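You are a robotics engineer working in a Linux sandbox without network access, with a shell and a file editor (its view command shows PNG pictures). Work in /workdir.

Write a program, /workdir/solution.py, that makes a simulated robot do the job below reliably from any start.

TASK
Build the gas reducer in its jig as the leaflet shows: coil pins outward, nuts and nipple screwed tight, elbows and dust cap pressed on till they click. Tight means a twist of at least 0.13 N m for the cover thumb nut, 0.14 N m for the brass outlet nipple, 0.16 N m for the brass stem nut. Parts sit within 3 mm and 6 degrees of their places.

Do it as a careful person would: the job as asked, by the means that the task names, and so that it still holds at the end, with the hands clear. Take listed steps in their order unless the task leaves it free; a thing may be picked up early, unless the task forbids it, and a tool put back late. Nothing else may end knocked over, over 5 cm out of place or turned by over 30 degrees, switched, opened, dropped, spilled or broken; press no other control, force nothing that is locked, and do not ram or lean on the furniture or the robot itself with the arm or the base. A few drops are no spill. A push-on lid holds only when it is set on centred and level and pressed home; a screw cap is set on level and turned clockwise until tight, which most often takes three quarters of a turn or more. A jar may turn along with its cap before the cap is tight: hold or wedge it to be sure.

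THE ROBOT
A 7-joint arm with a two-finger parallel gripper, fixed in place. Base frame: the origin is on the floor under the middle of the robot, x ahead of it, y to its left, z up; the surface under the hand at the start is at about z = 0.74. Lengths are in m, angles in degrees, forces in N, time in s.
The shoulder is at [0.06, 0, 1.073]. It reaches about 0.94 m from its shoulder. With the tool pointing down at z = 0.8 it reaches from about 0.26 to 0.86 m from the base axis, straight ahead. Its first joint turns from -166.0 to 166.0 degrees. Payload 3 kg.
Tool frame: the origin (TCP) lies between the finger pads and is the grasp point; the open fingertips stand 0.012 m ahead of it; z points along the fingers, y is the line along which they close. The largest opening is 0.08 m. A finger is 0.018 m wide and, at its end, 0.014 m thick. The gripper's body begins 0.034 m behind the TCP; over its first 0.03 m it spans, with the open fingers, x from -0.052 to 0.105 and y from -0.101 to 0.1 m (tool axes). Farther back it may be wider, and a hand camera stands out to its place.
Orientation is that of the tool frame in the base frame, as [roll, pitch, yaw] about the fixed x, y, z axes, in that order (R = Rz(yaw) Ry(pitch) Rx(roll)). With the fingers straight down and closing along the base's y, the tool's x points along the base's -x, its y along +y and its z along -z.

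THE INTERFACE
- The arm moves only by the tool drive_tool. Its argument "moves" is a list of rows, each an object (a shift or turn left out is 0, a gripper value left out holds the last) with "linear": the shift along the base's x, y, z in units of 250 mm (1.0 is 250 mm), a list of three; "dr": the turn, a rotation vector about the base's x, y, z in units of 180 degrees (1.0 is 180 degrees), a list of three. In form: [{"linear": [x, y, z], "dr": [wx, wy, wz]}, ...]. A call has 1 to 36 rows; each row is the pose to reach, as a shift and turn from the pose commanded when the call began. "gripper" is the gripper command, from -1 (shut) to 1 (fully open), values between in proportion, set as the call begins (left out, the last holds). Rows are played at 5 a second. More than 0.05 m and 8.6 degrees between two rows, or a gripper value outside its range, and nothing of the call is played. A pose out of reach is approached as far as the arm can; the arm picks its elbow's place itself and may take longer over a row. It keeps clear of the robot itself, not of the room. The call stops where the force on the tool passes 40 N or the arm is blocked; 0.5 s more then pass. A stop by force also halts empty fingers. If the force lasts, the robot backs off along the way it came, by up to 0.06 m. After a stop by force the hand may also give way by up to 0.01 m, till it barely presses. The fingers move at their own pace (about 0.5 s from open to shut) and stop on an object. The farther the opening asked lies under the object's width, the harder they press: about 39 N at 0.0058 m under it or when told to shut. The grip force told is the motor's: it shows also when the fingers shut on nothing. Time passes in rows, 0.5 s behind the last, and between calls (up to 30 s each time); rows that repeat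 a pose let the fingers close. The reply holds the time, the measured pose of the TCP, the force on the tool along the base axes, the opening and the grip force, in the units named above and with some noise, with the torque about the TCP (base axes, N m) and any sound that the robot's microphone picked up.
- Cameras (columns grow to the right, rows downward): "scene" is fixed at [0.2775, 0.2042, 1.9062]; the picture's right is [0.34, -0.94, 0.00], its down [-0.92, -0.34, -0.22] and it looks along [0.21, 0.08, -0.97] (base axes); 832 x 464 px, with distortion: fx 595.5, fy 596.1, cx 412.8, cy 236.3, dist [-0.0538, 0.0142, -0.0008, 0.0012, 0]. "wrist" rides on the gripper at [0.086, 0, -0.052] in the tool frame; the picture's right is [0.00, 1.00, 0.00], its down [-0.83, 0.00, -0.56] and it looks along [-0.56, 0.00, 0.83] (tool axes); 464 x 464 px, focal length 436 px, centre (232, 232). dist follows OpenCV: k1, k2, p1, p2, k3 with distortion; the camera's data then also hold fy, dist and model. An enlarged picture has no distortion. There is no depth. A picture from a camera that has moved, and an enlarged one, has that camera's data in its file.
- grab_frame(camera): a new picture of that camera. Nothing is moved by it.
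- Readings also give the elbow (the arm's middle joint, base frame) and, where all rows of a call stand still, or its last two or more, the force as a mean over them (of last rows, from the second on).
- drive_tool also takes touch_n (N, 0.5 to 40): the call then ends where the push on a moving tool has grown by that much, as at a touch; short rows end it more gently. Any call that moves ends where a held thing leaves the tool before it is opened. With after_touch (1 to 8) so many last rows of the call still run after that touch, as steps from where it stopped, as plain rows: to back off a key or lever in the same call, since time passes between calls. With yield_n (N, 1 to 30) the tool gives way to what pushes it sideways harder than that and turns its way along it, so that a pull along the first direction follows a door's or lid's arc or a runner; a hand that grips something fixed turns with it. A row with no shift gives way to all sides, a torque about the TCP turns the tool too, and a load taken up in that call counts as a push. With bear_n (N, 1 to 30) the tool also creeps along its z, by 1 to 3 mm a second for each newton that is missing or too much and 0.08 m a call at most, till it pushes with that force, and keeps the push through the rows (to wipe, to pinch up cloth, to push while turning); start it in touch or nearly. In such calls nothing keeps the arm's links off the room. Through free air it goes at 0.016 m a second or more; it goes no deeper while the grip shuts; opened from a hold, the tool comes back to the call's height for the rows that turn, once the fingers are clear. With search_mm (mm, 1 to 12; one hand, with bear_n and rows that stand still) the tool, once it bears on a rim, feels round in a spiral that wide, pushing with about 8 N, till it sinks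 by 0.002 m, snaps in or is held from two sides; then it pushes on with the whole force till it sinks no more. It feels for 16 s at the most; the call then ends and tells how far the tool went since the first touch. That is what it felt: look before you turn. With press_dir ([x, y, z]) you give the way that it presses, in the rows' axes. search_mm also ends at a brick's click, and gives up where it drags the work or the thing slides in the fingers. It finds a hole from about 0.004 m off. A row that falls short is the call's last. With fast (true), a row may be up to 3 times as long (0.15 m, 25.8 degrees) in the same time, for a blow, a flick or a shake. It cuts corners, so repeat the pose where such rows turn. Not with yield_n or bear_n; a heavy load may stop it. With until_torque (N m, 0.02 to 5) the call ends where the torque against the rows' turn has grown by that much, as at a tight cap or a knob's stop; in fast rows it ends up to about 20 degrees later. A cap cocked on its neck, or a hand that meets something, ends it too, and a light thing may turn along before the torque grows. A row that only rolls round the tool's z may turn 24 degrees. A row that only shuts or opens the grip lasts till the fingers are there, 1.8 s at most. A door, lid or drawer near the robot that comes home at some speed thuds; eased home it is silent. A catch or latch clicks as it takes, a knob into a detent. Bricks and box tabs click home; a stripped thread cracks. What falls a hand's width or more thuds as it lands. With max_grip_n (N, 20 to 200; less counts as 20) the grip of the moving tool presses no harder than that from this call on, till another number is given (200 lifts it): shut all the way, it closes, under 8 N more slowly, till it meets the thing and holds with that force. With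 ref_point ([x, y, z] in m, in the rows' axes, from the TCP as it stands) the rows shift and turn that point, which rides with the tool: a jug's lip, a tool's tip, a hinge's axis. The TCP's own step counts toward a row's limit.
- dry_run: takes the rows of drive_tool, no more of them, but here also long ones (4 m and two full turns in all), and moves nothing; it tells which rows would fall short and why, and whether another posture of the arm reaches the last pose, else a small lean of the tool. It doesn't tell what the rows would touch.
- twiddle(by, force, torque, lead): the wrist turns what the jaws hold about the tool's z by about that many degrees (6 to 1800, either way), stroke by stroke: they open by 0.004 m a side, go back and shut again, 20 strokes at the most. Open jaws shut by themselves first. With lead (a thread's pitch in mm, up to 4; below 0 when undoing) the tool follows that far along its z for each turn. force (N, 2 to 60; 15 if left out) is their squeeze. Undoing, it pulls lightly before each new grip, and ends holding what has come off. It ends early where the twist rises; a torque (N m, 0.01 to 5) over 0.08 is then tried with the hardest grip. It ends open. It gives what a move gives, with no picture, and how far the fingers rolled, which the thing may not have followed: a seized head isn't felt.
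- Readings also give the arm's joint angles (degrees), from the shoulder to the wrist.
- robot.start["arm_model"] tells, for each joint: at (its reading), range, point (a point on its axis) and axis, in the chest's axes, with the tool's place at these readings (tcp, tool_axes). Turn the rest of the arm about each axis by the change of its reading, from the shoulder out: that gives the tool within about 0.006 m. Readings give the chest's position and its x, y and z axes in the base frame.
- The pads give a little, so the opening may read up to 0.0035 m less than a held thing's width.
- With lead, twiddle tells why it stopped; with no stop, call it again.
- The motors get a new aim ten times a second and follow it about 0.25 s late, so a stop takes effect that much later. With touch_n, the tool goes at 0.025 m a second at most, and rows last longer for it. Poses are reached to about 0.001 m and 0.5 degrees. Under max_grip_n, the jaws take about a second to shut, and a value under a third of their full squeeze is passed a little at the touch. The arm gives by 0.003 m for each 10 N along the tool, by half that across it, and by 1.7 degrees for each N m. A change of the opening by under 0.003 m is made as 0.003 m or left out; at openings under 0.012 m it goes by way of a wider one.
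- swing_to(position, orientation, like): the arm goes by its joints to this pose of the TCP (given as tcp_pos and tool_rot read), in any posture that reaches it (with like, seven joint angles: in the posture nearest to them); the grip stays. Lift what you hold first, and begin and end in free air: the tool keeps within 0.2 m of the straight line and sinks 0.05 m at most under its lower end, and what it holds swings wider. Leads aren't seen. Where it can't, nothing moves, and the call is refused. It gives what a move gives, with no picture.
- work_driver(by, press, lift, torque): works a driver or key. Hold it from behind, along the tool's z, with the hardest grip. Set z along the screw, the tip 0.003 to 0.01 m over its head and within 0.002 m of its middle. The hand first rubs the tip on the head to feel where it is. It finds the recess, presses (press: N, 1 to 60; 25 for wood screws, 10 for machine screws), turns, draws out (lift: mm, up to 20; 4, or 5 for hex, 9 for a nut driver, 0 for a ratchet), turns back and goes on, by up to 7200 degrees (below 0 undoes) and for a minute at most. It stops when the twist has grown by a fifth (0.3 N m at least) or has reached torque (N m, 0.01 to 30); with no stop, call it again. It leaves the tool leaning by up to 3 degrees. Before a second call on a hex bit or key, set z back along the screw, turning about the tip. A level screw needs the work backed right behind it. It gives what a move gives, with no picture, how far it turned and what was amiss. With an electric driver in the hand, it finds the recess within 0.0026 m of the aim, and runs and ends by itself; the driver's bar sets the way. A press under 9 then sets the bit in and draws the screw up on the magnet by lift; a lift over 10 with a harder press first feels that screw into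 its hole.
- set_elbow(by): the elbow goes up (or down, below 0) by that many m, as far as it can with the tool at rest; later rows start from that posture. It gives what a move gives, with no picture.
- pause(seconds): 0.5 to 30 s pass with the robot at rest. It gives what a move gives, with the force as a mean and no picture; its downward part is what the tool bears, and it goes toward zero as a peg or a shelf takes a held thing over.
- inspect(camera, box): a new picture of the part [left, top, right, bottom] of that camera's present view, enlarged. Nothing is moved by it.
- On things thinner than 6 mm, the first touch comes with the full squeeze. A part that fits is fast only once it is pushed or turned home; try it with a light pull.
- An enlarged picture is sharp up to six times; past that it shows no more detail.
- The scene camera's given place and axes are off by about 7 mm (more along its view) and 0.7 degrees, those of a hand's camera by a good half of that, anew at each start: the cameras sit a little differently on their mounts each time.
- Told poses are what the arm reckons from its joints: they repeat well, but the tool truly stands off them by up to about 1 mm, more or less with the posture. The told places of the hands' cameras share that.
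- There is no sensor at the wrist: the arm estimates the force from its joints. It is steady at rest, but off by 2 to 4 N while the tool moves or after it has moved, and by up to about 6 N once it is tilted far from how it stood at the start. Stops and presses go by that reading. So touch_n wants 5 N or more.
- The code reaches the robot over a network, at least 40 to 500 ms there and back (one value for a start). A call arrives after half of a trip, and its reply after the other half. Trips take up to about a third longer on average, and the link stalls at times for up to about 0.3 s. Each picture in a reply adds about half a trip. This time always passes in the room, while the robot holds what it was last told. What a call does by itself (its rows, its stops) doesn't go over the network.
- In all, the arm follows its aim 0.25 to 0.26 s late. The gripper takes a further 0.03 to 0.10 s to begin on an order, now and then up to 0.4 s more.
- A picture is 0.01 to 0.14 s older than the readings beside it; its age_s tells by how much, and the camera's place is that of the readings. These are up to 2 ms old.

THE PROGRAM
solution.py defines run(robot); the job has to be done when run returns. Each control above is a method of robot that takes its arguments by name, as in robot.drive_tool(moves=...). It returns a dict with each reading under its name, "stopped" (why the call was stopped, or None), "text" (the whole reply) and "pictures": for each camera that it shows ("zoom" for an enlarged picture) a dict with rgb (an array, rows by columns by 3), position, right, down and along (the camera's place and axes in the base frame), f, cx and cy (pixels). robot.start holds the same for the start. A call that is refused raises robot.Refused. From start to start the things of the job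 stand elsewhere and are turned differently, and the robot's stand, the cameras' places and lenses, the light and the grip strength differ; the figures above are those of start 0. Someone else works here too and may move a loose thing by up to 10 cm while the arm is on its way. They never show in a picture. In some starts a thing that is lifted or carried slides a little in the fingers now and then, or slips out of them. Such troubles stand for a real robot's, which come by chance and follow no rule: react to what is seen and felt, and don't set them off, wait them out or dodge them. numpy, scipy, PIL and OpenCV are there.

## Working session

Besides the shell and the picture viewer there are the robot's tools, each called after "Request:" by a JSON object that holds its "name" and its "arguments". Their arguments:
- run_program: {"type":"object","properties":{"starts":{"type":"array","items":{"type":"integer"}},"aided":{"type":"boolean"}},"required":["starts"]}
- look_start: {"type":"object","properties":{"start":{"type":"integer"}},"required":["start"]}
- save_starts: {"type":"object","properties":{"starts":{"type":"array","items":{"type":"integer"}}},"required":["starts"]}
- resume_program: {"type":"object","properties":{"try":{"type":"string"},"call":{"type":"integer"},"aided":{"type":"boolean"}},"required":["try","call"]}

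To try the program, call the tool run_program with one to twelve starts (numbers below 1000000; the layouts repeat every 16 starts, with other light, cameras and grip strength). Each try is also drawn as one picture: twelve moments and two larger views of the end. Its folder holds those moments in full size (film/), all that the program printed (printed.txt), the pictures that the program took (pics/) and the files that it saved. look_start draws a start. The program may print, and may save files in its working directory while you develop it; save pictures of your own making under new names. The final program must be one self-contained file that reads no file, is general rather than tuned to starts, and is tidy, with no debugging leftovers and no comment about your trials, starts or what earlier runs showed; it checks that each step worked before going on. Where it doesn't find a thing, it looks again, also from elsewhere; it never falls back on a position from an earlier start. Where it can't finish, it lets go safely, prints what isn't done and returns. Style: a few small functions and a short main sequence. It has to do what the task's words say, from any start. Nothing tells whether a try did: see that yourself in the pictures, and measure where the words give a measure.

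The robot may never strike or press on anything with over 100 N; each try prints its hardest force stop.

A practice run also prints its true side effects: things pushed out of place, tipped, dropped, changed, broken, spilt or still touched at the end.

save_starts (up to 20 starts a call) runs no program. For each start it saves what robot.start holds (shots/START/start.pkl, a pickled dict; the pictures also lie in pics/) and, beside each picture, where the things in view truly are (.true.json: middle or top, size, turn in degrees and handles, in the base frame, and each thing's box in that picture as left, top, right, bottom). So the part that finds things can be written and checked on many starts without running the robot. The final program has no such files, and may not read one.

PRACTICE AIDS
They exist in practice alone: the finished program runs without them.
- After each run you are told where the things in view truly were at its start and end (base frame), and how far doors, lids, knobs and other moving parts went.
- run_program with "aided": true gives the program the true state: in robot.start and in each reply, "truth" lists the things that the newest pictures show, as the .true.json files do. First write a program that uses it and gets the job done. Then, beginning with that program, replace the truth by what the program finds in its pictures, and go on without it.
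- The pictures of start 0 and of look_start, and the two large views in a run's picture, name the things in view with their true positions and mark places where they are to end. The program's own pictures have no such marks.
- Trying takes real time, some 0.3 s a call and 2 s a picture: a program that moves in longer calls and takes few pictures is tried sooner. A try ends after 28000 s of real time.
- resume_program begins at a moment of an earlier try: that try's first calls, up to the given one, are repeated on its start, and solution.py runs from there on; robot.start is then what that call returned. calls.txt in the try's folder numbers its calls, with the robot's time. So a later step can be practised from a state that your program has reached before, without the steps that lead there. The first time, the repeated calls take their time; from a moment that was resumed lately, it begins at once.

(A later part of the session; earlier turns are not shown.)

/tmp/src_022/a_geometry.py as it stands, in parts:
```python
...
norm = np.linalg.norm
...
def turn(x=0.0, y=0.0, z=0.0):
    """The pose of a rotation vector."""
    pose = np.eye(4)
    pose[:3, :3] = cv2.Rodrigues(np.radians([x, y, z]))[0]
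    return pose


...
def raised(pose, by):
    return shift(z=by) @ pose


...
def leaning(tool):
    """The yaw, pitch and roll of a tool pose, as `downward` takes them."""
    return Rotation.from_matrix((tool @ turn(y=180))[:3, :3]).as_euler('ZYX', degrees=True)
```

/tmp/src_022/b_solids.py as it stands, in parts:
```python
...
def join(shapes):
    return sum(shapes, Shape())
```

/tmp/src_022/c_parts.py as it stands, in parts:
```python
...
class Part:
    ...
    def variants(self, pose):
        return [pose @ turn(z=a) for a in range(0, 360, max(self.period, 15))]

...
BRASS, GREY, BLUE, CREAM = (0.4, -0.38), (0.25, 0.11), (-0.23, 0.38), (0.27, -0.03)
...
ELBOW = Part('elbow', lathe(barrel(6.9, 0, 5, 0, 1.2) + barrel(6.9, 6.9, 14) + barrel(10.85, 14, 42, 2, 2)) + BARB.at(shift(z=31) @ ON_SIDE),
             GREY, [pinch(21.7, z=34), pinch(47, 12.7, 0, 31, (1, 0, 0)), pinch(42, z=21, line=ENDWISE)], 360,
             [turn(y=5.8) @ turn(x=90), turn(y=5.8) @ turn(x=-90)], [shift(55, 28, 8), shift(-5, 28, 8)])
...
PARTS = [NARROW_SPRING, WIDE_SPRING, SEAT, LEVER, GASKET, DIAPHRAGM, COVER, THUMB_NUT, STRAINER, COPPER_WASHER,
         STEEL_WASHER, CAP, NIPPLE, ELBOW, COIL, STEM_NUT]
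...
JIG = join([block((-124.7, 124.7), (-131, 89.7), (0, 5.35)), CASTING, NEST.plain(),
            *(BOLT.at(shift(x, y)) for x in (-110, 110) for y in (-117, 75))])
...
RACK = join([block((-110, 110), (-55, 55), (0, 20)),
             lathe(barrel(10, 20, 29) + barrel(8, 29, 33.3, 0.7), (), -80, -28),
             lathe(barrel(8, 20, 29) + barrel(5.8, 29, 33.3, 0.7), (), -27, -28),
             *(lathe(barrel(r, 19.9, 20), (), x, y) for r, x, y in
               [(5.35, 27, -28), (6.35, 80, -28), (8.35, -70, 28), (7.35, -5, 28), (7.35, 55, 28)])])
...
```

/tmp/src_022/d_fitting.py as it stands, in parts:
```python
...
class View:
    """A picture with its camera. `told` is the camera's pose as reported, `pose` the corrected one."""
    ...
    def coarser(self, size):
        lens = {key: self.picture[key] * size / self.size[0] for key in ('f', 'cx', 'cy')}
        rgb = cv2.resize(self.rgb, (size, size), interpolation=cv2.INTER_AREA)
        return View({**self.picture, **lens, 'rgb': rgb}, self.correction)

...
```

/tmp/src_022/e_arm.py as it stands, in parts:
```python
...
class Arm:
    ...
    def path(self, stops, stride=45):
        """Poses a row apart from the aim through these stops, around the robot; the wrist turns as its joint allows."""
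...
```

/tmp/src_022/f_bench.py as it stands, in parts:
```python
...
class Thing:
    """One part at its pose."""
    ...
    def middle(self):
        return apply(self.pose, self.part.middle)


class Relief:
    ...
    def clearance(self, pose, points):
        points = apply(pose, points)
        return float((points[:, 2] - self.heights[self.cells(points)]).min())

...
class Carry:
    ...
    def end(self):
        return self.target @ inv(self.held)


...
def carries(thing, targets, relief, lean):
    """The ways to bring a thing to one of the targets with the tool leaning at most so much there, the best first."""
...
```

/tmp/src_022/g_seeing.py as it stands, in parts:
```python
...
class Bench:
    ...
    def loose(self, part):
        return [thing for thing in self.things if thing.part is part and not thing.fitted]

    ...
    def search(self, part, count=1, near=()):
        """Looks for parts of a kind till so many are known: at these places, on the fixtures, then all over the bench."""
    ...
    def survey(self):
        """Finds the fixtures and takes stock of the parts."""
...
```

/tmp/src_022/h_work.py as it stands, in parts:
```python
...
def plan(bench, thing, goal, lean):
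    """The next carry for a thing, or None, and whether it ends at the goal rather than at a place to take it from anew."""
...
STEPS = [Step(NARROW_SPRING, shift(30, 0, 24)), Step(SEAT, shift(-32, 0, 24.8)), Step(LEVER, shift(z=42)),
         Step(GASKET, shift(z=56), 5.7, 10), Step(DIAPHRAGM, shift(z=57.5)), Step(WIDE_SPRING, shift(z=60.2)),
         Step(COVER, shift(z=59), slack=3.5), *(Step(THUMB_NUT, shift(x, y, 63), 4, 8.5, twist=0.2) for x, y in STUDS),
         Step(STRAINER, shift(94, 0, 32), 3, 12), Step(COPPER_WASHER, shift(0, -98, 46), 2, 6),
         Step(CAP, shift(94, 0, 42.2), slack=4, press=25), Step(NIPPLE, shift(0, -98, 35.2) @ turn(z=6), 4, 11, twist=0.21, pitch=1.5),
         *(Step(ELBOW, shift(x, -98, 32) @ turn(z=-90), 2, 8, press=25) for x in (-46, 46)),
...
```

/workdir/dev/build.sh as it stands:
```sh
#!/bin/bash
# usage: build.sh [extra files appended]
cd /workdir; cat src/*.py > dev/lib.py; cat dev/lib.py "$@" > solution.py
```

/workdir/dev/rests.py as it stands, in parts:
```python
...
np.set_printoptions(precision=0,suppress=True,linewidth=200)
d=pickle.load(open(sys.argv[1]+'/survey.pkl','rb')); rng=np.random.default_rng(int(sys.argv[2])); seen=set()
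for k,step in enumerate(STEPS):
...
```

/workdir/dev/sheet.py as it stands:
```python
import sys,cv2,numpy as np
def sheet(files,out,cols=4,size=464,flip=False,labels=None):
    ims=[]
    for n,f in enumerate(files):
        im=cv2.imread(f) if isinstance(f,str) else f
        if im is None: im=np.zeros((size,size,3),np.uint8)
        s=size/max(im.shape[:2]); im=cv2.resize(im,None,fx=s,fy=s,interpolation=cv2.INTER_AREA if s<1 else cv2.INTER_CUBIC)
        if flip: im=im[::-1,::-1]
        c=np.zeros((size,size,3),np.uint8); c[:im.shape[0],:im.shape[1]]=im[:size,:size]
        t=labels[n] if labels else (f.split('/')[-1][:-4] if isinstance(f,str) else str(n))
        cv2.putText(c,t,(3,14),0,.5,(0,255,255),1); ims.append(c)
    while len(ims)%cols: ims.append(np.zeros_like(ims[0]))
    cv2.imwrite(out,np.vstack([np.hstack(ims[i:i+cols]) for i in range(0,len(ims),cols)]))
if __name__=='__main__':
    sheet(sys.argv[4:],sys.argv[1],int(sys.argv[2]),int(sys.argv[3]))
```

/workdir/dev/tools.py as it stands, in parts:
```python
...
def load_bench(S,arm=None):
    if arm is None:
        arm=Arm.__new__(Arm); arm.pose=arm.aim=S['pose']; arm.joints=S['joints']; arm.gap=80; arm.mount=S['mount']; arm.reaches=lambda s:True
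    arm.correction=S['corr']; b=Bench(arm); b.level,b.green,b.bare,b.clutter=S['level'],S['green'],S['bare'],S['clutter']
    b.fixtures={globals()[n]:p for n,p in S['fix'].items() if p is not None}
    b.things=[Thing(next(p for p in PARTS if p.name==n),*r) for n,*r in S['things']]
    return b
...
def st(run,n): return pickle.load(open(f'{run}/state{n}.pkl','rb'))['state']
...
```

View /tmp/s.png

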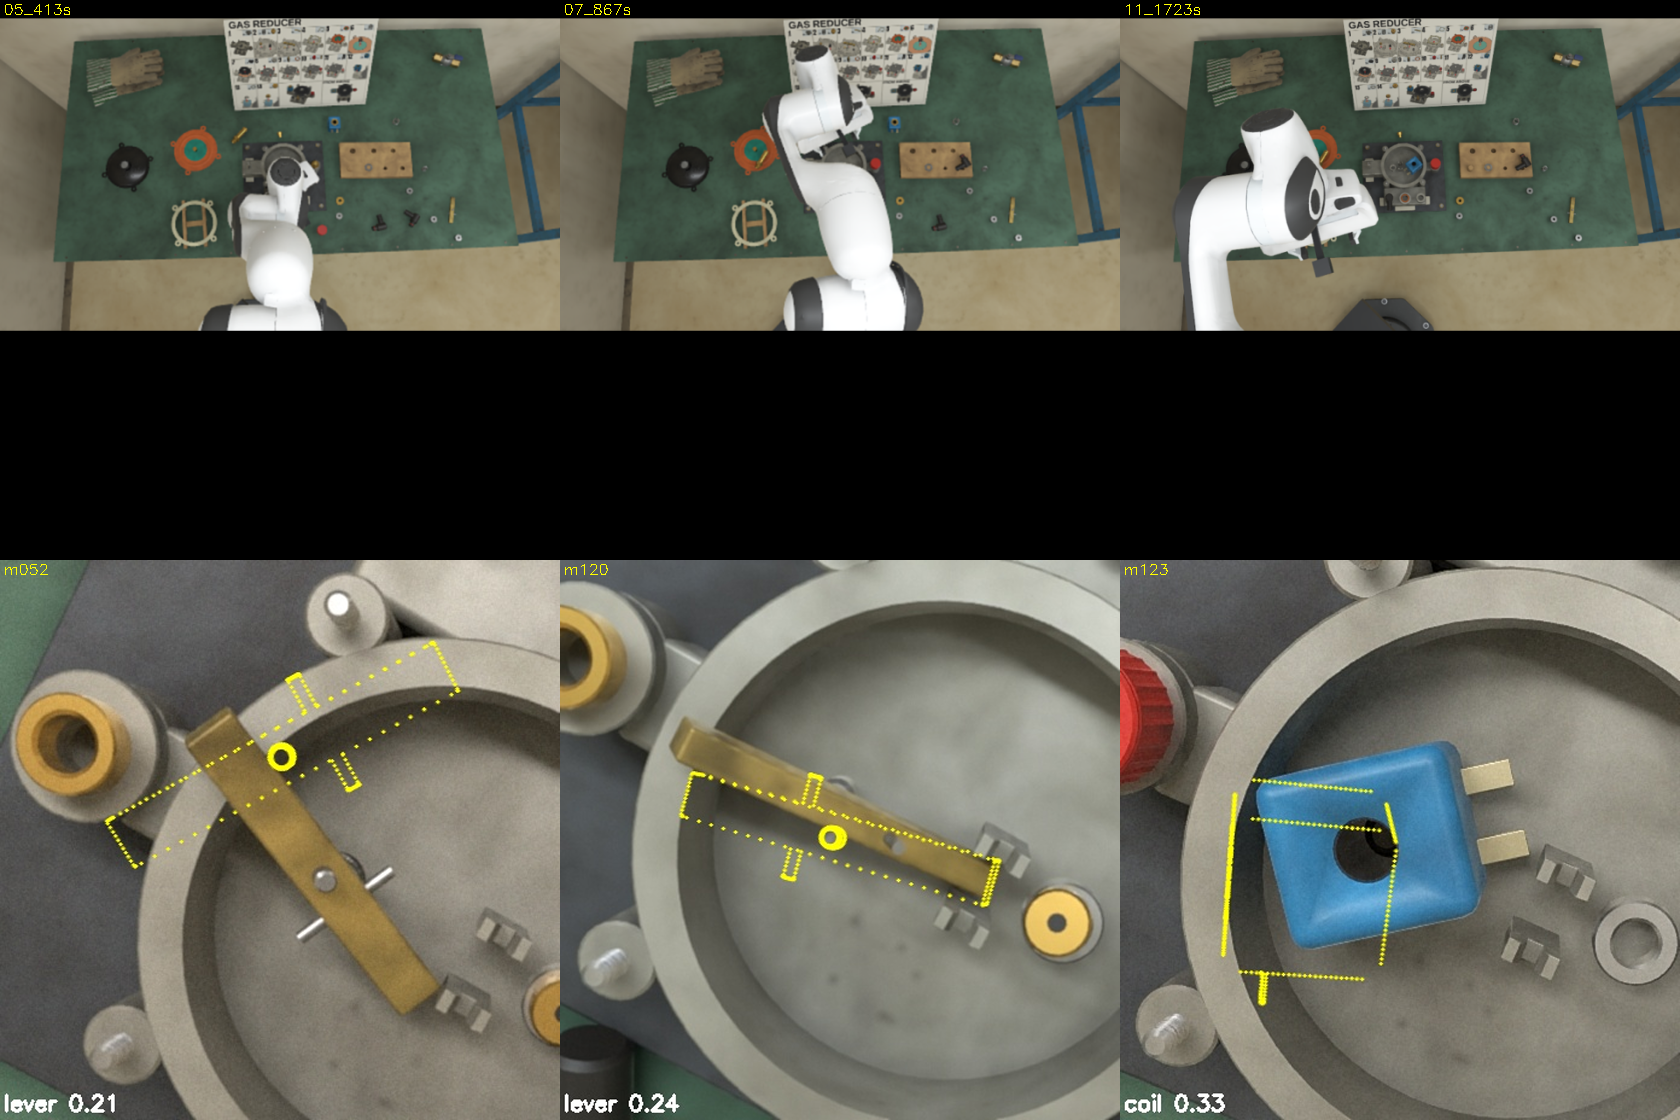

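```bash
cd /workdir && grep -h "PROBE" runs/022_start{22,24,30}/log.txt | cut -c1-330; grep -h "twidd" runs/022_start{22,24,30}/log.txt | sed 's/j \[.*\] *\(stopped\|the\)/\1/' | cut -c1-330 | head -14; grep -h "== plan \(elbow\|coil\)\|DROP \(elbow\|coil\)\|Trying" runs/022_start36/log.txt | sed -n '1,40p' | cut -c1-150 | grep -A14 "plan elbow" | head -24
```

```text
PROBE stem nut grip 36.9 0.0:0.21 0.0:0.17 0.7:0.24 1.7:0.24 2.7:0.29 3.6:0.19 4.6:0.17 5.8:0.26 6.6:0.29 7.4:0.32 8.6:0.31 9.7:0.45 11.3:0.47 13.5:0.30 15.7:0.36 17.5:0.34 19.6:0.48 21.5:0.27 23.4:0.47 25.7:0.33 25.8:0.15 open 0.1
PROBE nipple grip 37.1 0.0:0.04 -0.1:0.12 0.7:0.23 1.5:0.23 2.4:0.20 3.6:0.30 4.4:0.27 5.5:0.28 6.4:0.31 7.5:0.30 8.5:0.28 9.4:0.26 11.4:0.39 13.5:0.32 15.5:0.41 17.6:0.29 19.4:0.33 21.7:0.21 23.6:0.09 25.6:0.35 25.8:0.27 open 0.22
PROBE stem nut grip 35.8 0.0:0.12 0.0:0.11 0.9:0.13 1.9:0.16 2.8:0.18 3.8:0.25 4.8:0.21 6.0:0.19 6.8:0.14 7.7:0.18 8.7:0.14 9.9:0.17 11.6:0.21 14.0:0.26 15.7:0.24 17.9:0.17 19.7:0.14 22.1:0.16 23.8:0.14 25.9:0.05 26.0:0.01 open -0.12
PROBE nipple grip 35.0 -0.1:0.01 -0.1:0.10 0.6:0.13 1.4:0.16 2.5:0.19 3.4:0.21 4.6:0.17 5.4:0.16 6.6:0.16 7.5:0.14 8.7:0.10 9.5:0.10 11.9:0.09 13.7:0.13 15.7:0.12 17.5:0.07 19.7:0.04 21.5:0.10 23.7:0.15 25.5:0.18 25.6:0.11 open 0.03
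PROBE stem nut grip 27.3 -0.1:0.14 -0.1:0.22 1.0:0.30 1.7:0.21 3.2:0.21 3.8:0.26 5.0:0.26 5.7:0.24 6.7:0.13 7.7:0.23 9.1:0.17 9.7:0.19 11.8:0.20 14.0:0.22 16.1:0.13 17.9:0.28 20.2:0.21 22.0:0.19 24.0:0.09 26.1:0.12 26.2:0.02 open 0.1
PROBE nipple grip 27.3 0.0:-0.06 0.0:-0.04 0.9:0.09 1.9:0.09 2.8:0.12 4.0:0.07 4.9:0.05 6.0:0.07 6.9:0.04 8.1:0.06 8.9:0.04 9.9:0.06 11.9:0.09 14.0:0.05 16.0:0.09 17.9:-0.02 20.1:0.08 22.0:0.06 23.9:0.12 26.1:0.17 26.2:0.06 open 0.0
    #115 twidd {'by': 1800, 'force': 15, 'torque': 0.24, 'lead': 1.0} t 324.4 [422.6 496.6 844.3] F [-0.9, 2.1, -0.7] gap 37.5 0.0 j [ 83  34 -30 112  26  41 119] fingers rolled: 1010.0 | strokes: 7
    #116 twidd {'by': 1800, 'force': 15, 'torque': 0.24, 'lead': 1.0} t 384.6 [423.1 495.9 841.4] F [1.3, 0.9, -1.1] gap 37.5 0.0 j [ 82  34 -29 112  26  40 119] fingers rolled: 900.0 | strokes: 6
    #117 twidd {'by': 1800, 'force': 15, 'torque': 0.24, 'lead': 1.0} t 408.0 [423.5 496.5 841.8] F [1.6, 1.0, 0.0] gap 37.2 0.0 j [ 48  30   6 113  -4  36 -25] fingers rolled: 56.0 | strokes: 2 | stopped: the twist at the wrist rose to the torque asked for
    #142 twidd {'by': 200, 'force': 60, 'torque': 0.24, 'lead': 1.0} t 451.4 [423.9 496.5 841.9] F [1.3, 1.2, -0.1] gap 36.0 0.1 j [ 53  30   1 114  -1  36  -2] fingers rolled: 0.0 | strokes: 2 | stopped: the twist at the wrist rose to the torque asked for
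    #143 twidd {'by': 200, 'force': 15, 'torque': 0.24, 'lead': 1.0} t 469.0 [423.3 496.6 841.4] F [1.6, 1.4, -0.7] gap 37.2 0.0 j [ 65  30 -11 113   9  37  71] fingers rolled: 100.0 | strokes: 3 | stopped: the twist at the wrist rose to the torque asked for
    #211 twidd {'by': 1800, 'force': 15, 'torque': 0.21, 'lead': 1.5} t 669.0 [425.5 354.4 823. ] F [-0.3, 1.4, -0.8] gap 25.5 0.2 j [ 91  28 -43 133  38  32 119] fingers rolled: 1140.0 | strokes: 7
    #212 twidd {'by': 1800, 'force': 15, 'torque': 0.21, 'lead': 1.5} t 702.8 [425.7 354.1 821.9] F [1.4, 0.5, -1.2] gap 25.3 0.1 j [ 68  22 -22 135  18  26  88] fingers rolled: 311.0 | strokes: 4 | stopped: the twist at the wrist rose to the torque asked for
    #237 twidd {'by': 200, 'force': 60, 'torque': 0.21, 'lead': 1.5} t 753.8 [425.5 354.3 821.9] F [0.9, 2.2, -0.3] gap 25.0 0.0 j [ 35  20   8 135  -7  25 -45] fingers rolled: 2.0 | strokes: 2 | stopped: the twist at the wrist rose to the torque asked for
    #238 twidd {'by': 200, 'force': 15, 'torque': 0.21, 'lead': 1.5} t 775.6 [425.9 353.6 822. ] F [0.6, 2.3, -0.8] gap 25.5 0.1 j [ 51  20  -7 135   5  25  86] fingers rolled: 200.0 | strokes: 4
    #127 twidd {'by': 1800, 'force': 15, 'torque': 0.24, 'lead': 1.0} t 325.0 [457.6 390.6 843.1] F [0.2, -1.1, 0.4] gap 35.0 0.0 j [ 76  27 -31 124  24  36 119] fingers rolled: 1050.0 | strokes: 7
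    #128 twidd {'by': 1800, 'force': 15, 'torque': 0.24, 'lead': 1.0} t 390.7 [458. 391. 840.] F [0.1, -0.2, -1.1] gap 35.0 0.1 j [ 66  25 -21 125  18  33  94] fingers rolled: 871.0 | strokes: 7 | stopped: the twist at the wrist rose to the torque asked for
    #153 twidd {'by': 200, 'force': 60, 'torque': 0.24, 'lead': 1.0} t 438.6 [458.2 392.  839.6] F [-0.5, -1.5, -0.7] gap 36.4 0.0 j [ 38  23   6 126  -3  31 -43] fingers rolled: 2.0 | strokes: 2 | stopped: the twist at the wrist rose to the torque asked for
    #154 twidd {'by': 200, 'force': 15, 'torque': 0.24, 'lead': 1.0} t 452.3 [457.9 392.  839.4] F [1.5, -1.1, -0.9] gap 37.1 0.0 j [ 34  23  10 126  -6  30 -54] fingers rolled: 32.0 | strokes: 2 | stopped: the twist at the wrist rose to the torque asked for
    #205 twidd {'by': 1800, 'force': 15, 'torque': 0.21, 'lead': 1.5} t 604.4 [460.1 248.8 822.4] F [1.2, -0.3, -0.6] gap 25.2 0.1 j [ 76  21 -39 141  32  26 119] fingers rolled: 1030.0 | strokes: 7
== plan elbow False t 740.3 # 387 at [676.   9. 749.] tilt 90 tool [100.  -0.   0.] -> [ 97. 585. 751.] [90.  0. -0.] w 42 e 4.0 cpu 0.9
== plan elbow False t 773.5 # 403 at [118. 598. 749.] tilt 90 tool [-7. 50. -9.] -> [802. 180. 747.] [ 88. -40.  -0.] w 47 e 14.5 cpu 0.3
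DROP elbow at [781. 192. 864.] in jig [317.  36. 126.]
Trying again, since injected slip.
== plan elbow False t 880.7 # 436 at [599.  71. 749.] tilt 90 tool [56. -0. -0.] -> [605. 110. 751.] [30.  0. -0.] w 42 e 4.1 cpu 1.1
== plan elbow False t 904.6 # 451 at [626.  98. 749.] tilt 90 tool [30. -0.  0.] -> [605. 110. 751.] [30. -0.  0.] w 42 e 4.0 cpu 1.1
== plan elbow False t 927.5 # 466 at [626.  98. 749.] tilt 90 tool [30. -0.  0.] -> [605. 110. 751.] [30. -0.  0.] w 42 e 4.0 cpu 1.1
== plan elbow False t 950.2 # 481 at [626.  98. 749.] tilt 90 tool [30. -0.  0.] -> [605. 110. 751.] [30. -0.  0.] w 42 e 4.0 cpu 1.2
== plan elbow False t 973.8 # 496 at [626.  98. 749.] tilt 90 tool [30. -0.  0.] -> [605. 110. 751.] [30. -0.  0.] w 42 e 4.0 cpu 1.2
== plan elbow False t 996.9 # 511 at [626.  98. 749.] tilt 90 tool [30. -0.  0.] -> [605. 110. 751.] [30. -0.  0.] w 42 e 4.0 cpu 1.4
== plan elbow False t 1020.6 # 526 at [626.  98. 749.] tilt 90 tool [30. -0.  0.] -> [605. 110. 751.] [30. -0.  0.] w 42 e 4.0 cpu 1.3
== plan elbow False t 1043.3 # 541 at [626.  98. 749.] tilt 90 tool [30. -0.  0.] -> [605. 110. 751.] [30. -0.  0.] w 42 e 4.0 cpu 1.3
== plan elbow False t 1065.9 # 555 at [626.  98. 749.] tilt 90 tool [116. -36.   7.] -> [761. 224. 747.] [-92.  54.   0.] w 47 e 15.3 cpu 0.3
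== plan elbow True t 1101.3 # 571 at [748. 224. 768.] tilt 0 tool [-2. -0. -0.] -> [429. 353. 773.] [45. -0.  0.] w 21.7 e 0.2 cpu 0.2
== plan coil True t 1141.7 # 590 at [738. 366. 759.] tilt 0 tool [134.  -0.   0.] -> [458. 462. 785.] [45. -0.  0.] w 40 e 7.0 cpu 0.2
DROP coil at [539. 444. 902.] in jig [-33.  45. 163.]
Trying again, since injected slip.
== plan coil False t 1403.6 # 682 at [498. 281. 765.] tilt 80 NO WAY
Trying again, since the coil is not where it was.
```

```bash
cd /workdir && for s in 33 47; do echo "-- $s"; grep -h "== plan coil\|DROP coil\|Trying\|== rough\|DONE coil" runs/022_start$s/log.txt | grep -A22 -m1 "plan coil" | cut -c1-150; done
```

```text
-- 33
== plan coil True t 1226.6 # 567 at [275. 217. 758.] tilt 0 tool [-22.  -0.   0.] -> [423. 355. 785.] [135.   0.   0.] w 36 e 4.1 cpu 0.2
DROP coil at [301. 247. 892.] in jig [-110. -162.  153.]
Trying again, since injected slip.
== plan coil False t 1263.9 # 582 at [312. 179. 753.] tilt 90 NO WAY
== rough [10. 12.  0.] w 39 e 4.7
== plan coil False t 1293.8 # 597 at [214. 634. 753.] tilt 90 tool [-135.  -36.   -0.] -> [639. -87. 739.] [-75.  54.   0.] w 36 e 16.3 cpu 0.6
== plan coil True t 1334.6 # 616 at [638. -82. 758.] tilt 0 tool [-75.  12.   0.] -> [423. 355. 785.] [-45.  12.  -0.] w 36 e 3.0 cpu 0.3
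== plan coil True t 1338.0 # 621 at [ 639. -100.  758.] tilt 0 tool [105.  12.   0.] -> [423. 355. 785.] [-45.  12.  -0.] w 36 e 3.6 cpu 0.2
== plan coil True t 1346.5 # 625 at [636. -88. 758.] tilt 0 tool [105.  -0.  -0.] -> [423. 355. 785.] [135.   0.   0.] w 36 e 0.2 cpu 0.2
DROP coil at [617.  70. 891.] in jig [238. -61. 152.]
Trying again, since injected slip.
== plan coil False t 1383.9 # 643 at [565.  62. 757.] tilt 90 tool [88. 44.  0.] -> [791.  46. 759.] [ 75. -46.  -0.] w 40 e 17.9 cpu 4.7
== plan coil True t 1435.8 # 661 at [786.  47. 778.] tilt 0 tool [165.   0.  -0.] -> [423. 355. 785.] [135.   0.   0.] w 36 e 0.9 cpu 0.2
== plan coil True t 1441.8 # 665 at [788.  50. 778.] tilt 0 tool [145.  -0.  -0.] -> [423. 355. 785.] [135.   0.   0.] w 36 e 0.1 cpu 0.2
Trying again, since the part slipped out of the fingers.
== rough [150.  12.   0.] w 41 e 4.8
== plan coil False t 1503.4 # 694 at [214. 633. 753.] tilt 90 tool [-135.  -36.   -0.] -> [639. -87. 739.] [-75.  54.  -0.] w 36 e 16.2 cpu 0.5
Trying again, since the part slipped out of the fingers.
== plan coil False t 1544.6 # 711 at [190. 577. 753.] tilt 90 tool [67. 36. -0.] -> [719.  29. 759.] [ 90. -54.  -0.] w 36 e 9.1 cpu 0.4
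== plan coil True t 1575.7 # 726 at [719.  35. 778.] tilt 0 tool [90. -0. -0.] -> [423. 355. 785.] [135.   0.   0.] w 36 e 0.2 cpu 0.2
== plan coil True t 1579.1 # 729 at [719.  22. 778.] tilt 0 tool [90. 12. -0.] -> [423. 355. 785.] [-45.  12.  -0.] w 36 e 3.5 cpu 0.2
DONE coil 1621.2
-- 47
== plan coil True t 1040.4 # 546 at [291. 237. 758.] tilt 0 tool [142.  -0.  -0.] -> [315. 461. 785.] [135.  -0.  -0.] w 36 e 0.4 cpu 0.2
DROP coil at [313. 297. 892.] in jig [  11. -118.  153.]
Trying again, since injected slip.
== plan coil False t 1079.1 # 564 at [245. 204. 757.] tilt 90 tool [38. 44. -0.] -> [685. 154. 759.] [ 90. -46.  -0.] w 40 e 18.2 cpu 6.5
DROP coil at [246. 198. 832.] in jig [  34. -236.   93.]
Trying again, since injected slip.
== plan coil False t 1121.0 # 580 at [258. 216. 757.] tilt 90 tool [36. 12.  0.] -> [ 684. -133.  757.] [-75.  12.   0.] w 40 e 9.7 cpu 5.7
== plan coil False t 1156.1 # 606 at [ 694. -150.  757.] tilt 90 tool [105. -36.   0.] -> [638. 213. 759.] [90. 54. -0.] w 40 e 17.4 cpu 6.6
== plan coil True t 1194.1 # 621 at [643. 213. 778.] tilt 0 tool [-0. -0.  0.] -> [315. 461. 785.] [135.  -0.  -0.] w 36 e 0.7 cpu 0.2
Trying again, since the coil is not where it was.
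== rough [60. -0.  0.] w 52 e 5.2
== plan coil False t 1397.7 # 669 at [675. -49. 757.] tilt 90 tool [ 65. -36.  -0.] -> [593. 258. 759.] [90. 54. -0.] w 40 e 17.9 cpu 5.4
== plan coil True t 1433.2 # 683 at [599. 258. 778.] tilt 0 tool [-0. -0.  0.] -> [315. 461. 785.] [135.  -0.  -0.] w 36 e 0.7 cpu 0.2
Trying again, since the coil is not where it was.
== plan coil False t 1457.3 # 694 at [625. 319. 757.] tilt 90 tool [46. -0.  0.] -> [563. -48. 757.] [60.  0.  0.] w 40 e 6.1 cpu 5.7
== plan coil False t 1486.2 # 707 at [578. -34. 757.] tilt 90 tool [60. 44. -0.] -> [674. 153. 759.] [105. -46.  -0.] w 40 e 18.0 cpu 5.5
== plan coil True t 1557.1 # 731 at [680. 154. 778.] tilt 0 tool [15. -0.  0.] -> [315. 462. 785.] [135.  -0.  -0.] w 36 e 0.6 cpu 0.2
== plan coil True t 1563.2 # 735 at [677. 158. 778.] tilt 0 tool [34.  0.  0.] -> [315. 462. 785.] [135.  -0.  -0.] w 36 e 0.5 cpu 0.2
DONE coil 1600.5
```

```bash
cd /workdir && awk '/== plan elbow False t 904.6/{f=1} f{print} /== plan elbow False t 927.5/{exit}' runs/022_start36/log.txt | cut -c1-330; awk '/== plan coil False t 1156.1/{f=1} f{print} /not where it was/{if(f)exit}' runs/022_start47/log.txt | cut -c1-250
```

```text
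== plan elbow False t 904.6 # 451 at [626.  98. 749.] tilt 90 tool [30. -0.  0.] -> [605. 110. 751.] [30. -0.  0.] w 42 e 4.0 cpu 1.1
   m93 look d [ 0.2 -0.   0. ] match 0.41
    #455 drive {'touch_n': 8} t 915.4 [615.4  91.6 753.2] F [0.4, -1.4, -0.9] gap 49.5 0.1 j [  1  36   7 122 -11  23 -13] 
    #456 drive {'gripper': -1.0} t 916.7 [615.3  91.7 753.2] F [0.4, -1.4, -1.1] gap 41.6 23.7 j [  1  36   7 122 -11  23 -13] 
   m94 hand d [-0.  -0.5 -0.1] [0.4 0.4 0. ] drift [ 0. -0.  0.] matches [0.   0.64 0.61 0.48]
    #460 drive {'touch_n': 8} t 922.1 [614.9  91.8 753.5] F [0.2, -0.3, -1.9] gap 41.6 24.2 j [  0  36   8 122 -10  23 -14] stopped in row 3: TOUCH
  lowered True off [-0.  -0.2  0.6] z 12.1
   m95 d [-0.68  0.3   0.  ] [ 0.   -0.    0.04] match 0.58
== plan elbow False t 927.5 # 466 at [626.  98. 749.] tilt 90 tool [30. -0.  0.] -> [605. 110. 751.] [30. -0.  0.] w 42 e 4.0 cpu 1.1
== plan coil False t 1156.1 # 606 at [ 694. -150.  757.] tilt 90 tool [105. -36.   0.] -> [638. 213. 759.] [90. 54. -0.] w 40 e 17.4 cpu 6.6
   m122 look d [-0.6  1.8  0. ] match 0.52
    #611 drive {'touch_n': 8} t 1178.3 [ 687.1 -145.5  768.4] F [0.6, 0.5, 3.3] gap 46.7 0.0 j [ -38   56   22   83   12   65 -132] 
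    #612 drive {'gripper': -1.0} t 1179.7 [ 686.9 -145.5  768.2] F [-0.6, 0.7, 1.8] gap 40.3 30.2 j [ -38   56   22   84   12   65 -132] 
   m123 hand d [-0.4  1.  -2. ] [-1.  -0.5 -0.3] drift [ 0.4 -0.6  0.4] matches [0.93 0.53 0.68 0.68]
    #617 drive {'touch_n': 8} t 1190.2 [639.  222.3 774.8] F [-0.7, -0.4, 6.0] gap 39.9 29.5 j [ 40  57  -9  81 -37  80 -38] 
  lowered True off [-0.  -0.2  1.6] z 21.5
    #620 set_e {'by': 0.2} t 1194.1 [639.7 222.3 823.6] F [2.3, -0.4, 0.4] gap 49.0 0.1 j [ 40  51  -9  84 -37  82 -39] out of reach, approached as far as the arm can: row 1
== plan coil True t 1194.1 # 621 at [643. 213. 778.] tilt 0 tool [-0. -0.  0.] -> [315. 461. 785.] [135.  -0.  -0.] w 36 e 0.7 cpu 0.2
   m124 look d [6.3 6.9 0. ] match 0.05
Trying again, since the coil is not where it was.
```

```bash
cd /workdir && bash dev/build.sh >/dev/null; cat > /tmp/d1.py <<'E'
import sys; sys.path.insert(0,'/workdir/dev')
from tools import *
b=load_bench(st('runs/022_start36',451))
t=min(b.loose(ELBOW),key=lambda t:norm(t.middle()-(626,98,749)))
relief=b.relief(t); part=ELBOW; rack=b.fixtures[RACK]
stands=[pose for place in [rack@h for h in part.holes] for yaw in range(0,360,15) if relief.clearance(pose:=place@turn(z=yaw),part.points)>-13]
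goal=raised(b.fixtures[JIG]@STEPS[15].place,2)
print(len(stands), t.pose)
for w in itertools.islice(carries(t,stands,relief,56),8):
    n=next(carries(Thing(part,w.target),part.variants(goal),relief,3),None)
    print(round(w.effort,1),leaning(w.tool).round(),leaning(w.end()).round(),w.target[:3,3].round(),n and round(n.effort,1))
w,f=plan(b,t,goal,3); print(w.target)
t2=Thing(part,w.target)
for w in itertools.islice(carries(t2,stands,relief,56),4):
    n=next(carries(Thing(part,w.target),part.variants(goal),relief,3),None)
    print(round(w.effort,1),leaning(w.tool).round(),leaning(w.end()).round(),w.target[:3,3].round(),n and round(n.effort,1))
E
python3 /tmp/d1.py; r=runs/022_start47; grep -n "not where" -B3 $r/log.txt | grep " m[0-9]"; python3 dev/sheet.py /tmp/s.png 4 400 $r/m122.jpg $r/m123.jpg $r/m124.jpg $r/m126.jpg
```

```text
48 [[  0.86   0.09   0.5  604.57]
 [  0.5    0.05  -0.87 109.88]
 [ -0.1    0.99   0.   750.64]
 [  0.     0.     0.     1.  ]]
14.2 [116. -36.   7.] [118.  54.  -0.] [761. 223. 747.] 4.5
14.8 [116. -36.   7.] [133.  54.  -0.] [761. 223. 747.] 3.3
15.0 [116. -36.   7.] [133.  54.  -0.] [802. 180. 747.] 5.2
16.1 [116. -36.   7.] [118.  54.  -0.] [802. 180. 747.] 6.9
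17.7 [116. -36.   7.] [-107.   54.    0.] [761. 223. 747.] 0.3
18.3 [116. -36.   7.] [148.  54.  -0.] [761. 223. 747.] 2.9
18.6 [116. -36.   7.] [148.  54.  -0.] [802. 180. 747.] 5.2
18.6 [116. -36.   7.] [-122.   54.    0.] [761. 223. 747.] 0.4
[[  0.86   0.09   0.5  604.57]
 [  0.5    0.05  -0.87 109.88]
 [ -0.1    0.99   0.   750.64]
 [  0.     0.     0.     1.  ]]
14.2 [116. -36.   7.] [118.  54.  -0.] [761. 223. 747.] 4.5
14.8 [116. -36.   7.] [133.  54.  -0.] [761. 223. 747.] 3.3
15.0 [116. -36.   7.] [133.  54.  -0.] [802. 180. 747.] 5.2
16.1 [116. -36.   7.] [118.  54.  -0.] [802. 180. 747.] 6.9
257-   m124 look d [6.3 6.9 0. ] match 0.05
289-   m144 look d [-8.5 -5.9 -0. ] match 0.04
```

View /tmp/s.png

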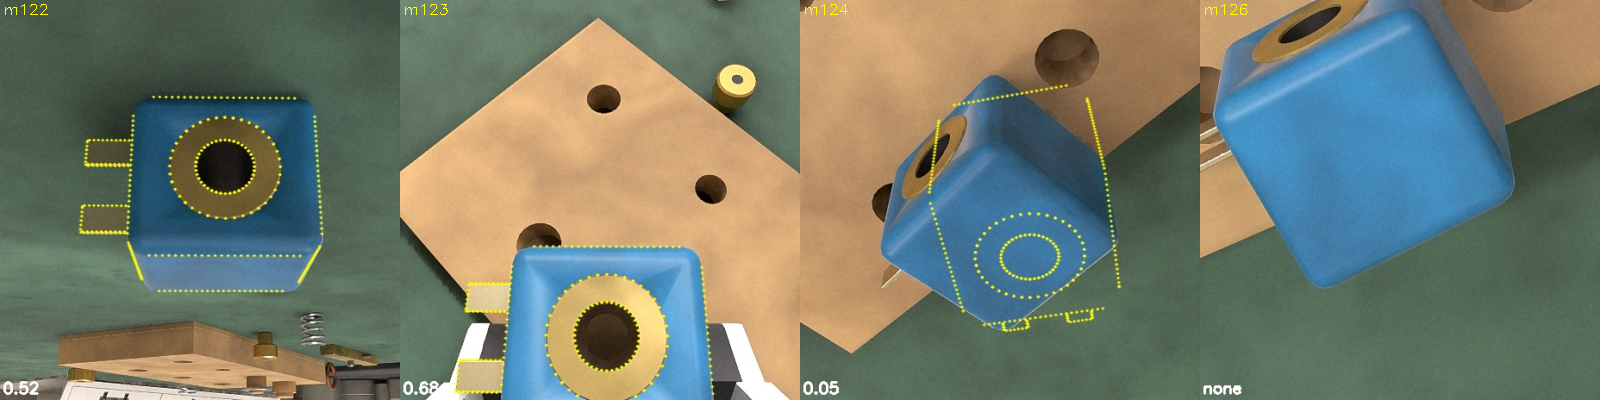

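```bash
cd /workdir && python3 - <<'E'
import re,glob
for f in sorted(glob.glob('runs/021_start*/log.txt')):
    out=[];cur=[];g=None
    for l in open(f):
        if "'gripper': -1" in l: g=re.search(r'gap \S+ (\S+)',l).group(1)
        if ' twidd ' in l:
            m=re.search(r'rolled: (\S+)',l); cur.append(m.group(1)[:-2]+('T' if 'torque asked' in l else 'r' if 'rose' in l else '!' if 'stopped' in l else ''))
        if l.startswith(('DONE','FAILED')) and cur: out.append('%s=%d'%('+'.join(cur),sum(int(c.rstrip('Tr!')) for c in cur))); cur=[]
    print(f[14:16],g,' | '.join(out))
E
grep -h "twidd" runs/021_start16/log.txt | head -3 | cut -c1-250; grep -h -i "nut" runs/021_start16/printed.txt | head
```

```text
16 36.3 1130+1046T=2176 | 1100+1039T=2139 | 1030+1080+101T=2211 | 1020+1080+157T=2257 | 1080+426T=1506 | 1080+866T=1946
17 37.4 1040+1080+268T=2388 | 1130+1027T=2157 | 1110+1039T=2149 | 1050+1080+45T=2175 | 1150+320T=1470 | 1110+840T=1950
19 36.9 1010+1080+124T=2214 | 1150+900+85T=2135 | 1050+1080+64T=2194 | 1130+1045T=2175 | 1010+441T=1451 | 1010+900+143T=2053
21 27.2 1090+1080+711+308T=3189 | 1020+1080+680T=2780 | 1050+1080+57T=2187 | 1030+1080+206T=2316 | 1020+453T=1473
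22 37.7 1040+1080+319T=2439 | 1130+1080+2T=2212 | 1110+1046T=2156 | 1120+900+149T=2169 | 1140+364T=1504 | 1100+866T=1966
24 35.2 1050+1080+185T=2315 | 1010+1080+64T=2154 | 1150+1013T=2163 | 1010+1080+95T=2185 | 1030+507T=1537 | 1050+817+0!+130T=1997
25 26.4 1100+1080+236T=2416 | 1120+1051T=2171 | 1000+1080+142T=2222 | 1120+1046T=2166 | 1010+570T=1580 | 1010+942T=1952
26 29.8 1000+1080+101T=2181 | 1050+1080+61T=2191 | 1010+1080+125T=2215 | 1010+1080+84T=2174 | 1060+390T=1450 | 1040+959+123T=2122
27 35.0 1020+1080+85T=2185 | 1030+1080+61T=2171 | 1030+1080+101T=2211 | 1050+900+223T=2173 | 1020+453T=1473 | 1090+866T=1956
28 23.0 1120+1041T=2161 | 1080+1080+18T=2178 | 1190+994T=2184 | 1110+1080+232T=2422 | 1020+416T=1436 | 1090+866T=1956
30 27.5 1100+1080+125T=2305 | 1130+1020T=2150 | 1190+1010T=2200 | 1150+1046T=2196 | 1030+415T=1445 | 1010+841+42!+599+911=3403
31 34.4 1120+1046T=2166 | 1010+1080+143T=2233 | 1040+1080+45T=2165 | 1150+900+149T=2199 | 1010+442T=1452 | 1010+943T=1953
    #210 twidd {'by': 1800, 'force': 15, 'torque': 0.2, 'lead': 1.0} t 580.6 [494.5 500.  827.4] F [-0.9, -1.0, -0.7] gap 29.1 0.0 j [ 66  40 -19 100  18  44 119] fingers rolled: 1130.0 | strokes: 7
    #211 twidd {'by': 1800, 'force': 15, 'torque': 0.2, 'lead': 1.0} t 657.5 [494.4 499.5 823.2] F [-1.7, 0.0, 1.1] gap 29.1 0.1 j [ 51  39  -3 100   3  41  68] fingers rolled: 1046.0 | strokes: 8 | stopped: the twist at the wrist rose to the torque 
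    #228 twidd {'by': 1800, 'force': 15, 'torque': 0.2, 'lead': 1.0} t 755.4 [494.7 349.1 827.7] F [-0.1, -0.6, 0.1] gap 29.1 0.2 j [ 67  28 -27 124  22  33 118] fingers rolled: 1100.0 | strokes: 7
```

```bash
cd /workdir && cat > dev/tumbs.py <<'E'
import sys,glob,re,pickle; sys.path.insert(0,'/workdir/dev')
from tools import *
def cases():
    for f in sorted(glob.glob('runs/02[0-9]_start*/tumb*.pkl'),key=lambda f:(f.split('/')[1],int(re.search(r'tumb(\d+)',f).group(1)))):
        d=pickle.load(open(f,'rb')); d['file']=f; d['tag']=f[6:8]+'_'+f.split('/')[1][9:]+'_'+re.search(r'tumb(\d+)',f).group(1); yield d
if __name__=='__main__':
    import collections; c=collections.defaultdict(list)
    for d in cases(): c[d['tag'][:5],d['part']].append('%s:%.2f'%(d['tag'].split('_')[2],d['got'][1]))
    for k,v in c.items(): print(k,' '.join(v[:9]))
E
python3 dev/tumbs.py
```

```text
('20_11', 'narrow spring') 26:0.64 27:0.17 28:0.22 33:0.65 34:0.17 35:0.15 40:0.64 41:0.18 42:0.64
('20_11', 'valve seat') 111:0.74 112:0.19 113:0.39
('20_6_', 'elbow') 25:0.55 26:0.19 27:0.19 29:0.30 30:0.23 31:0.20
('21_30', 'steel washer') 123:0.73 124:0.23 125:0.15 128:0.35 132:0.74 133:0.22 134:0.75 137:0.36 138:0.23
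('21_30', 'stem nut') 149:0.21 150:0.70 151:0.68 158:0.19 159:0.31 161:0.36 162:0.54 163:0.33 171:0.21
('22_32', 'lever') 52:0.21 53:0.25 54:0.21 59:0.23 60:0.23 61:0.19
('22_32', 'gasket') 81:0.30 82:0.29 83:0.23 84:0.44 85:0.24 86:0.64
('22_32', 'cover') 140:0.14 141:0.12 142:0.19 143:0.13 144:0.10 177:0.15 178:0.17 179:0.20 180:0.12
('22_33', 'copper washer') 32:0.25 34:0.85 35:0.87 36:0.09
('22_33', 'nipple') 62:0.49 63:0.30 64:0.18 70:0.48 71:0.29 72:0.17 78:0.49 79:0.35 80:0.26
('22_35', 'valve seat') 37:0.58 38:0.23 39:0.32 44:0.58 45:0.37 46:0.43 51:0.60 52:0.37 53:0.39
('22_35', 'gasket') 143:0.37 144:0.23 145:0.25
('22_35', 'diaphragm') 162:0.09 163:0.12 164:0.12 165:0.11 166:0.09 192:0.10 193:0.14 194:0.16 195:0.09
('22_35', 'wide spring') 218:0.14 219:0.15 220:0.13 221:0.10 222:0.09 223:0.31 233:0.13 234:0.14 235:0.15
('22_36', 'copper washer') 43:0.14 44:0.14 45:0.15 46:0.22 48:0.83 49:0.83 50:0.23 51:0.05
('22_36', 'elbow') 83:0.64 84:0.20 85:0.13
('22_36', 'coil') 123:0.33 124:0.31 125:0.32 132:0.36 133:0.75 134:0.34 139:0.32 140:0.31 141:0.32
('22_39', 'narrow spring') 32:0.30 33:0.13 34:0.25 36:0.27 37:0.37 38:0.37 43:0.29 44:0.16 45:0.28
('22_39', 'lever') 118:0.28 120:0.24 121:0.24 122:0.22 129:0.24 131:0.20 132:0.24 133:0.23
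('22_39', 'gasket') 141:0.11 143:0.68 144:0.24 145:0.23
('22_40', 'copper washer') 44:0.29 46:0.88 47:0.34 48:0.23 52:0.28 54:0.87 55:0.22 56:0.34 60:0.35
('22_42', 'valve seat') 39:0.61 40:0.26 41:0.18
('22_42', 'lever') 59:0.53 61:0.73 62:0.51
('22_45', 'valve seat') 37:0.75 38:0.34 39:0.29 44:0.51 45:0.27 46:0.53 52:0.50 53:0.25 54:0.52
('22_45', 'gasket') 154:0.37 155:0.19 156:0.34 157:0.65 158:0.20 171:0.21 172:0.22 173:0.35 174:0.65
('22_47', 'strainer') 26:0.52 27:0.16 28:0.38
('22_47', 'copper washer') 43:0.11 44:0.32 46:0.16 47:0.26 48:0.39 49:0.12 62:0.11 63:0.10 64:0.06
('22_47', 'dust cap') 79:0.46 81:0.52 82:0.18 83:0.20
('22_47', 'coil') 129:0.62 130:0.52 131:0.63 133:0.58 134:0.40 135:0.32 136:0.60
```

```bash
cd /workdir && cat > /tmp/d2.py <<'E'
import sys; sys.path.insert(0,'/workdir/dev')
from tumbs import *
want='20_6__25 22_36_83 22_32_140 22_32_143 22_32_144 22_32_52 22_39_120 22_35_162 22_35_165 22_35_166 22_45_154 22_45_157 22_32_86 22_36_123 22_47_129 22_33_62 22_42_61 22_39_143'.split()
ims=[];labs=[]
def col(tints,colour):
    off, way = tints - GREY, np.subtract(colour, GREY)
    depth = np.clip(off @ way / (way @ way + 1e-9), 0.6, 2.2)
    return norm(off - depth[...,None]*way, axis=-1) < 0.17 + 0.15 * norm(way)
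for d in cases():
    tag=d['file'][6:8]+'_'+d['file'].split('/')[1][9:].ljust(2,'_')+'_'+d['tag'].split('_')[2]
    if tag in want:
        S=pickle.load(open('/'.join(d['file'].split('/')[:2])+'/survey.pkl','rb'))['state']
        v=View(d['pic'],d['corr']).coarser(112); part=next(p for p in PARTS if p.name==d['part'])
        m=col(v.tint-S['green'],part.colour)
        im=cv2.resize(d['pic']['rgb'][...,::-1],(224,224)); mm=cv2.resize(np.uint8(m)*255,(224,224),interpolation=0)
        g=cv2.resize(np.uint8(np.clip(v.rgb.mean(2)*2,0,255)),(224,224),interpolation=0)
        ims.append(np.hstack([im,np.dstack([mm,g,g])])); labs.append(tag+' '+d['part'])
        cv2.putText(ims[-1],labs[-1],(3,14),0,.5,(0,255,255),1)
while len(ims)%4: ims.append(0*ims[0])
cv2.imwrite('/tmp/s.png',np.vstack([np.hstack(ims[i:i+4]) for i in range(0,len(ims),4)]))
E
python3 /tmp/d2.py
```

```text
(no output)
```

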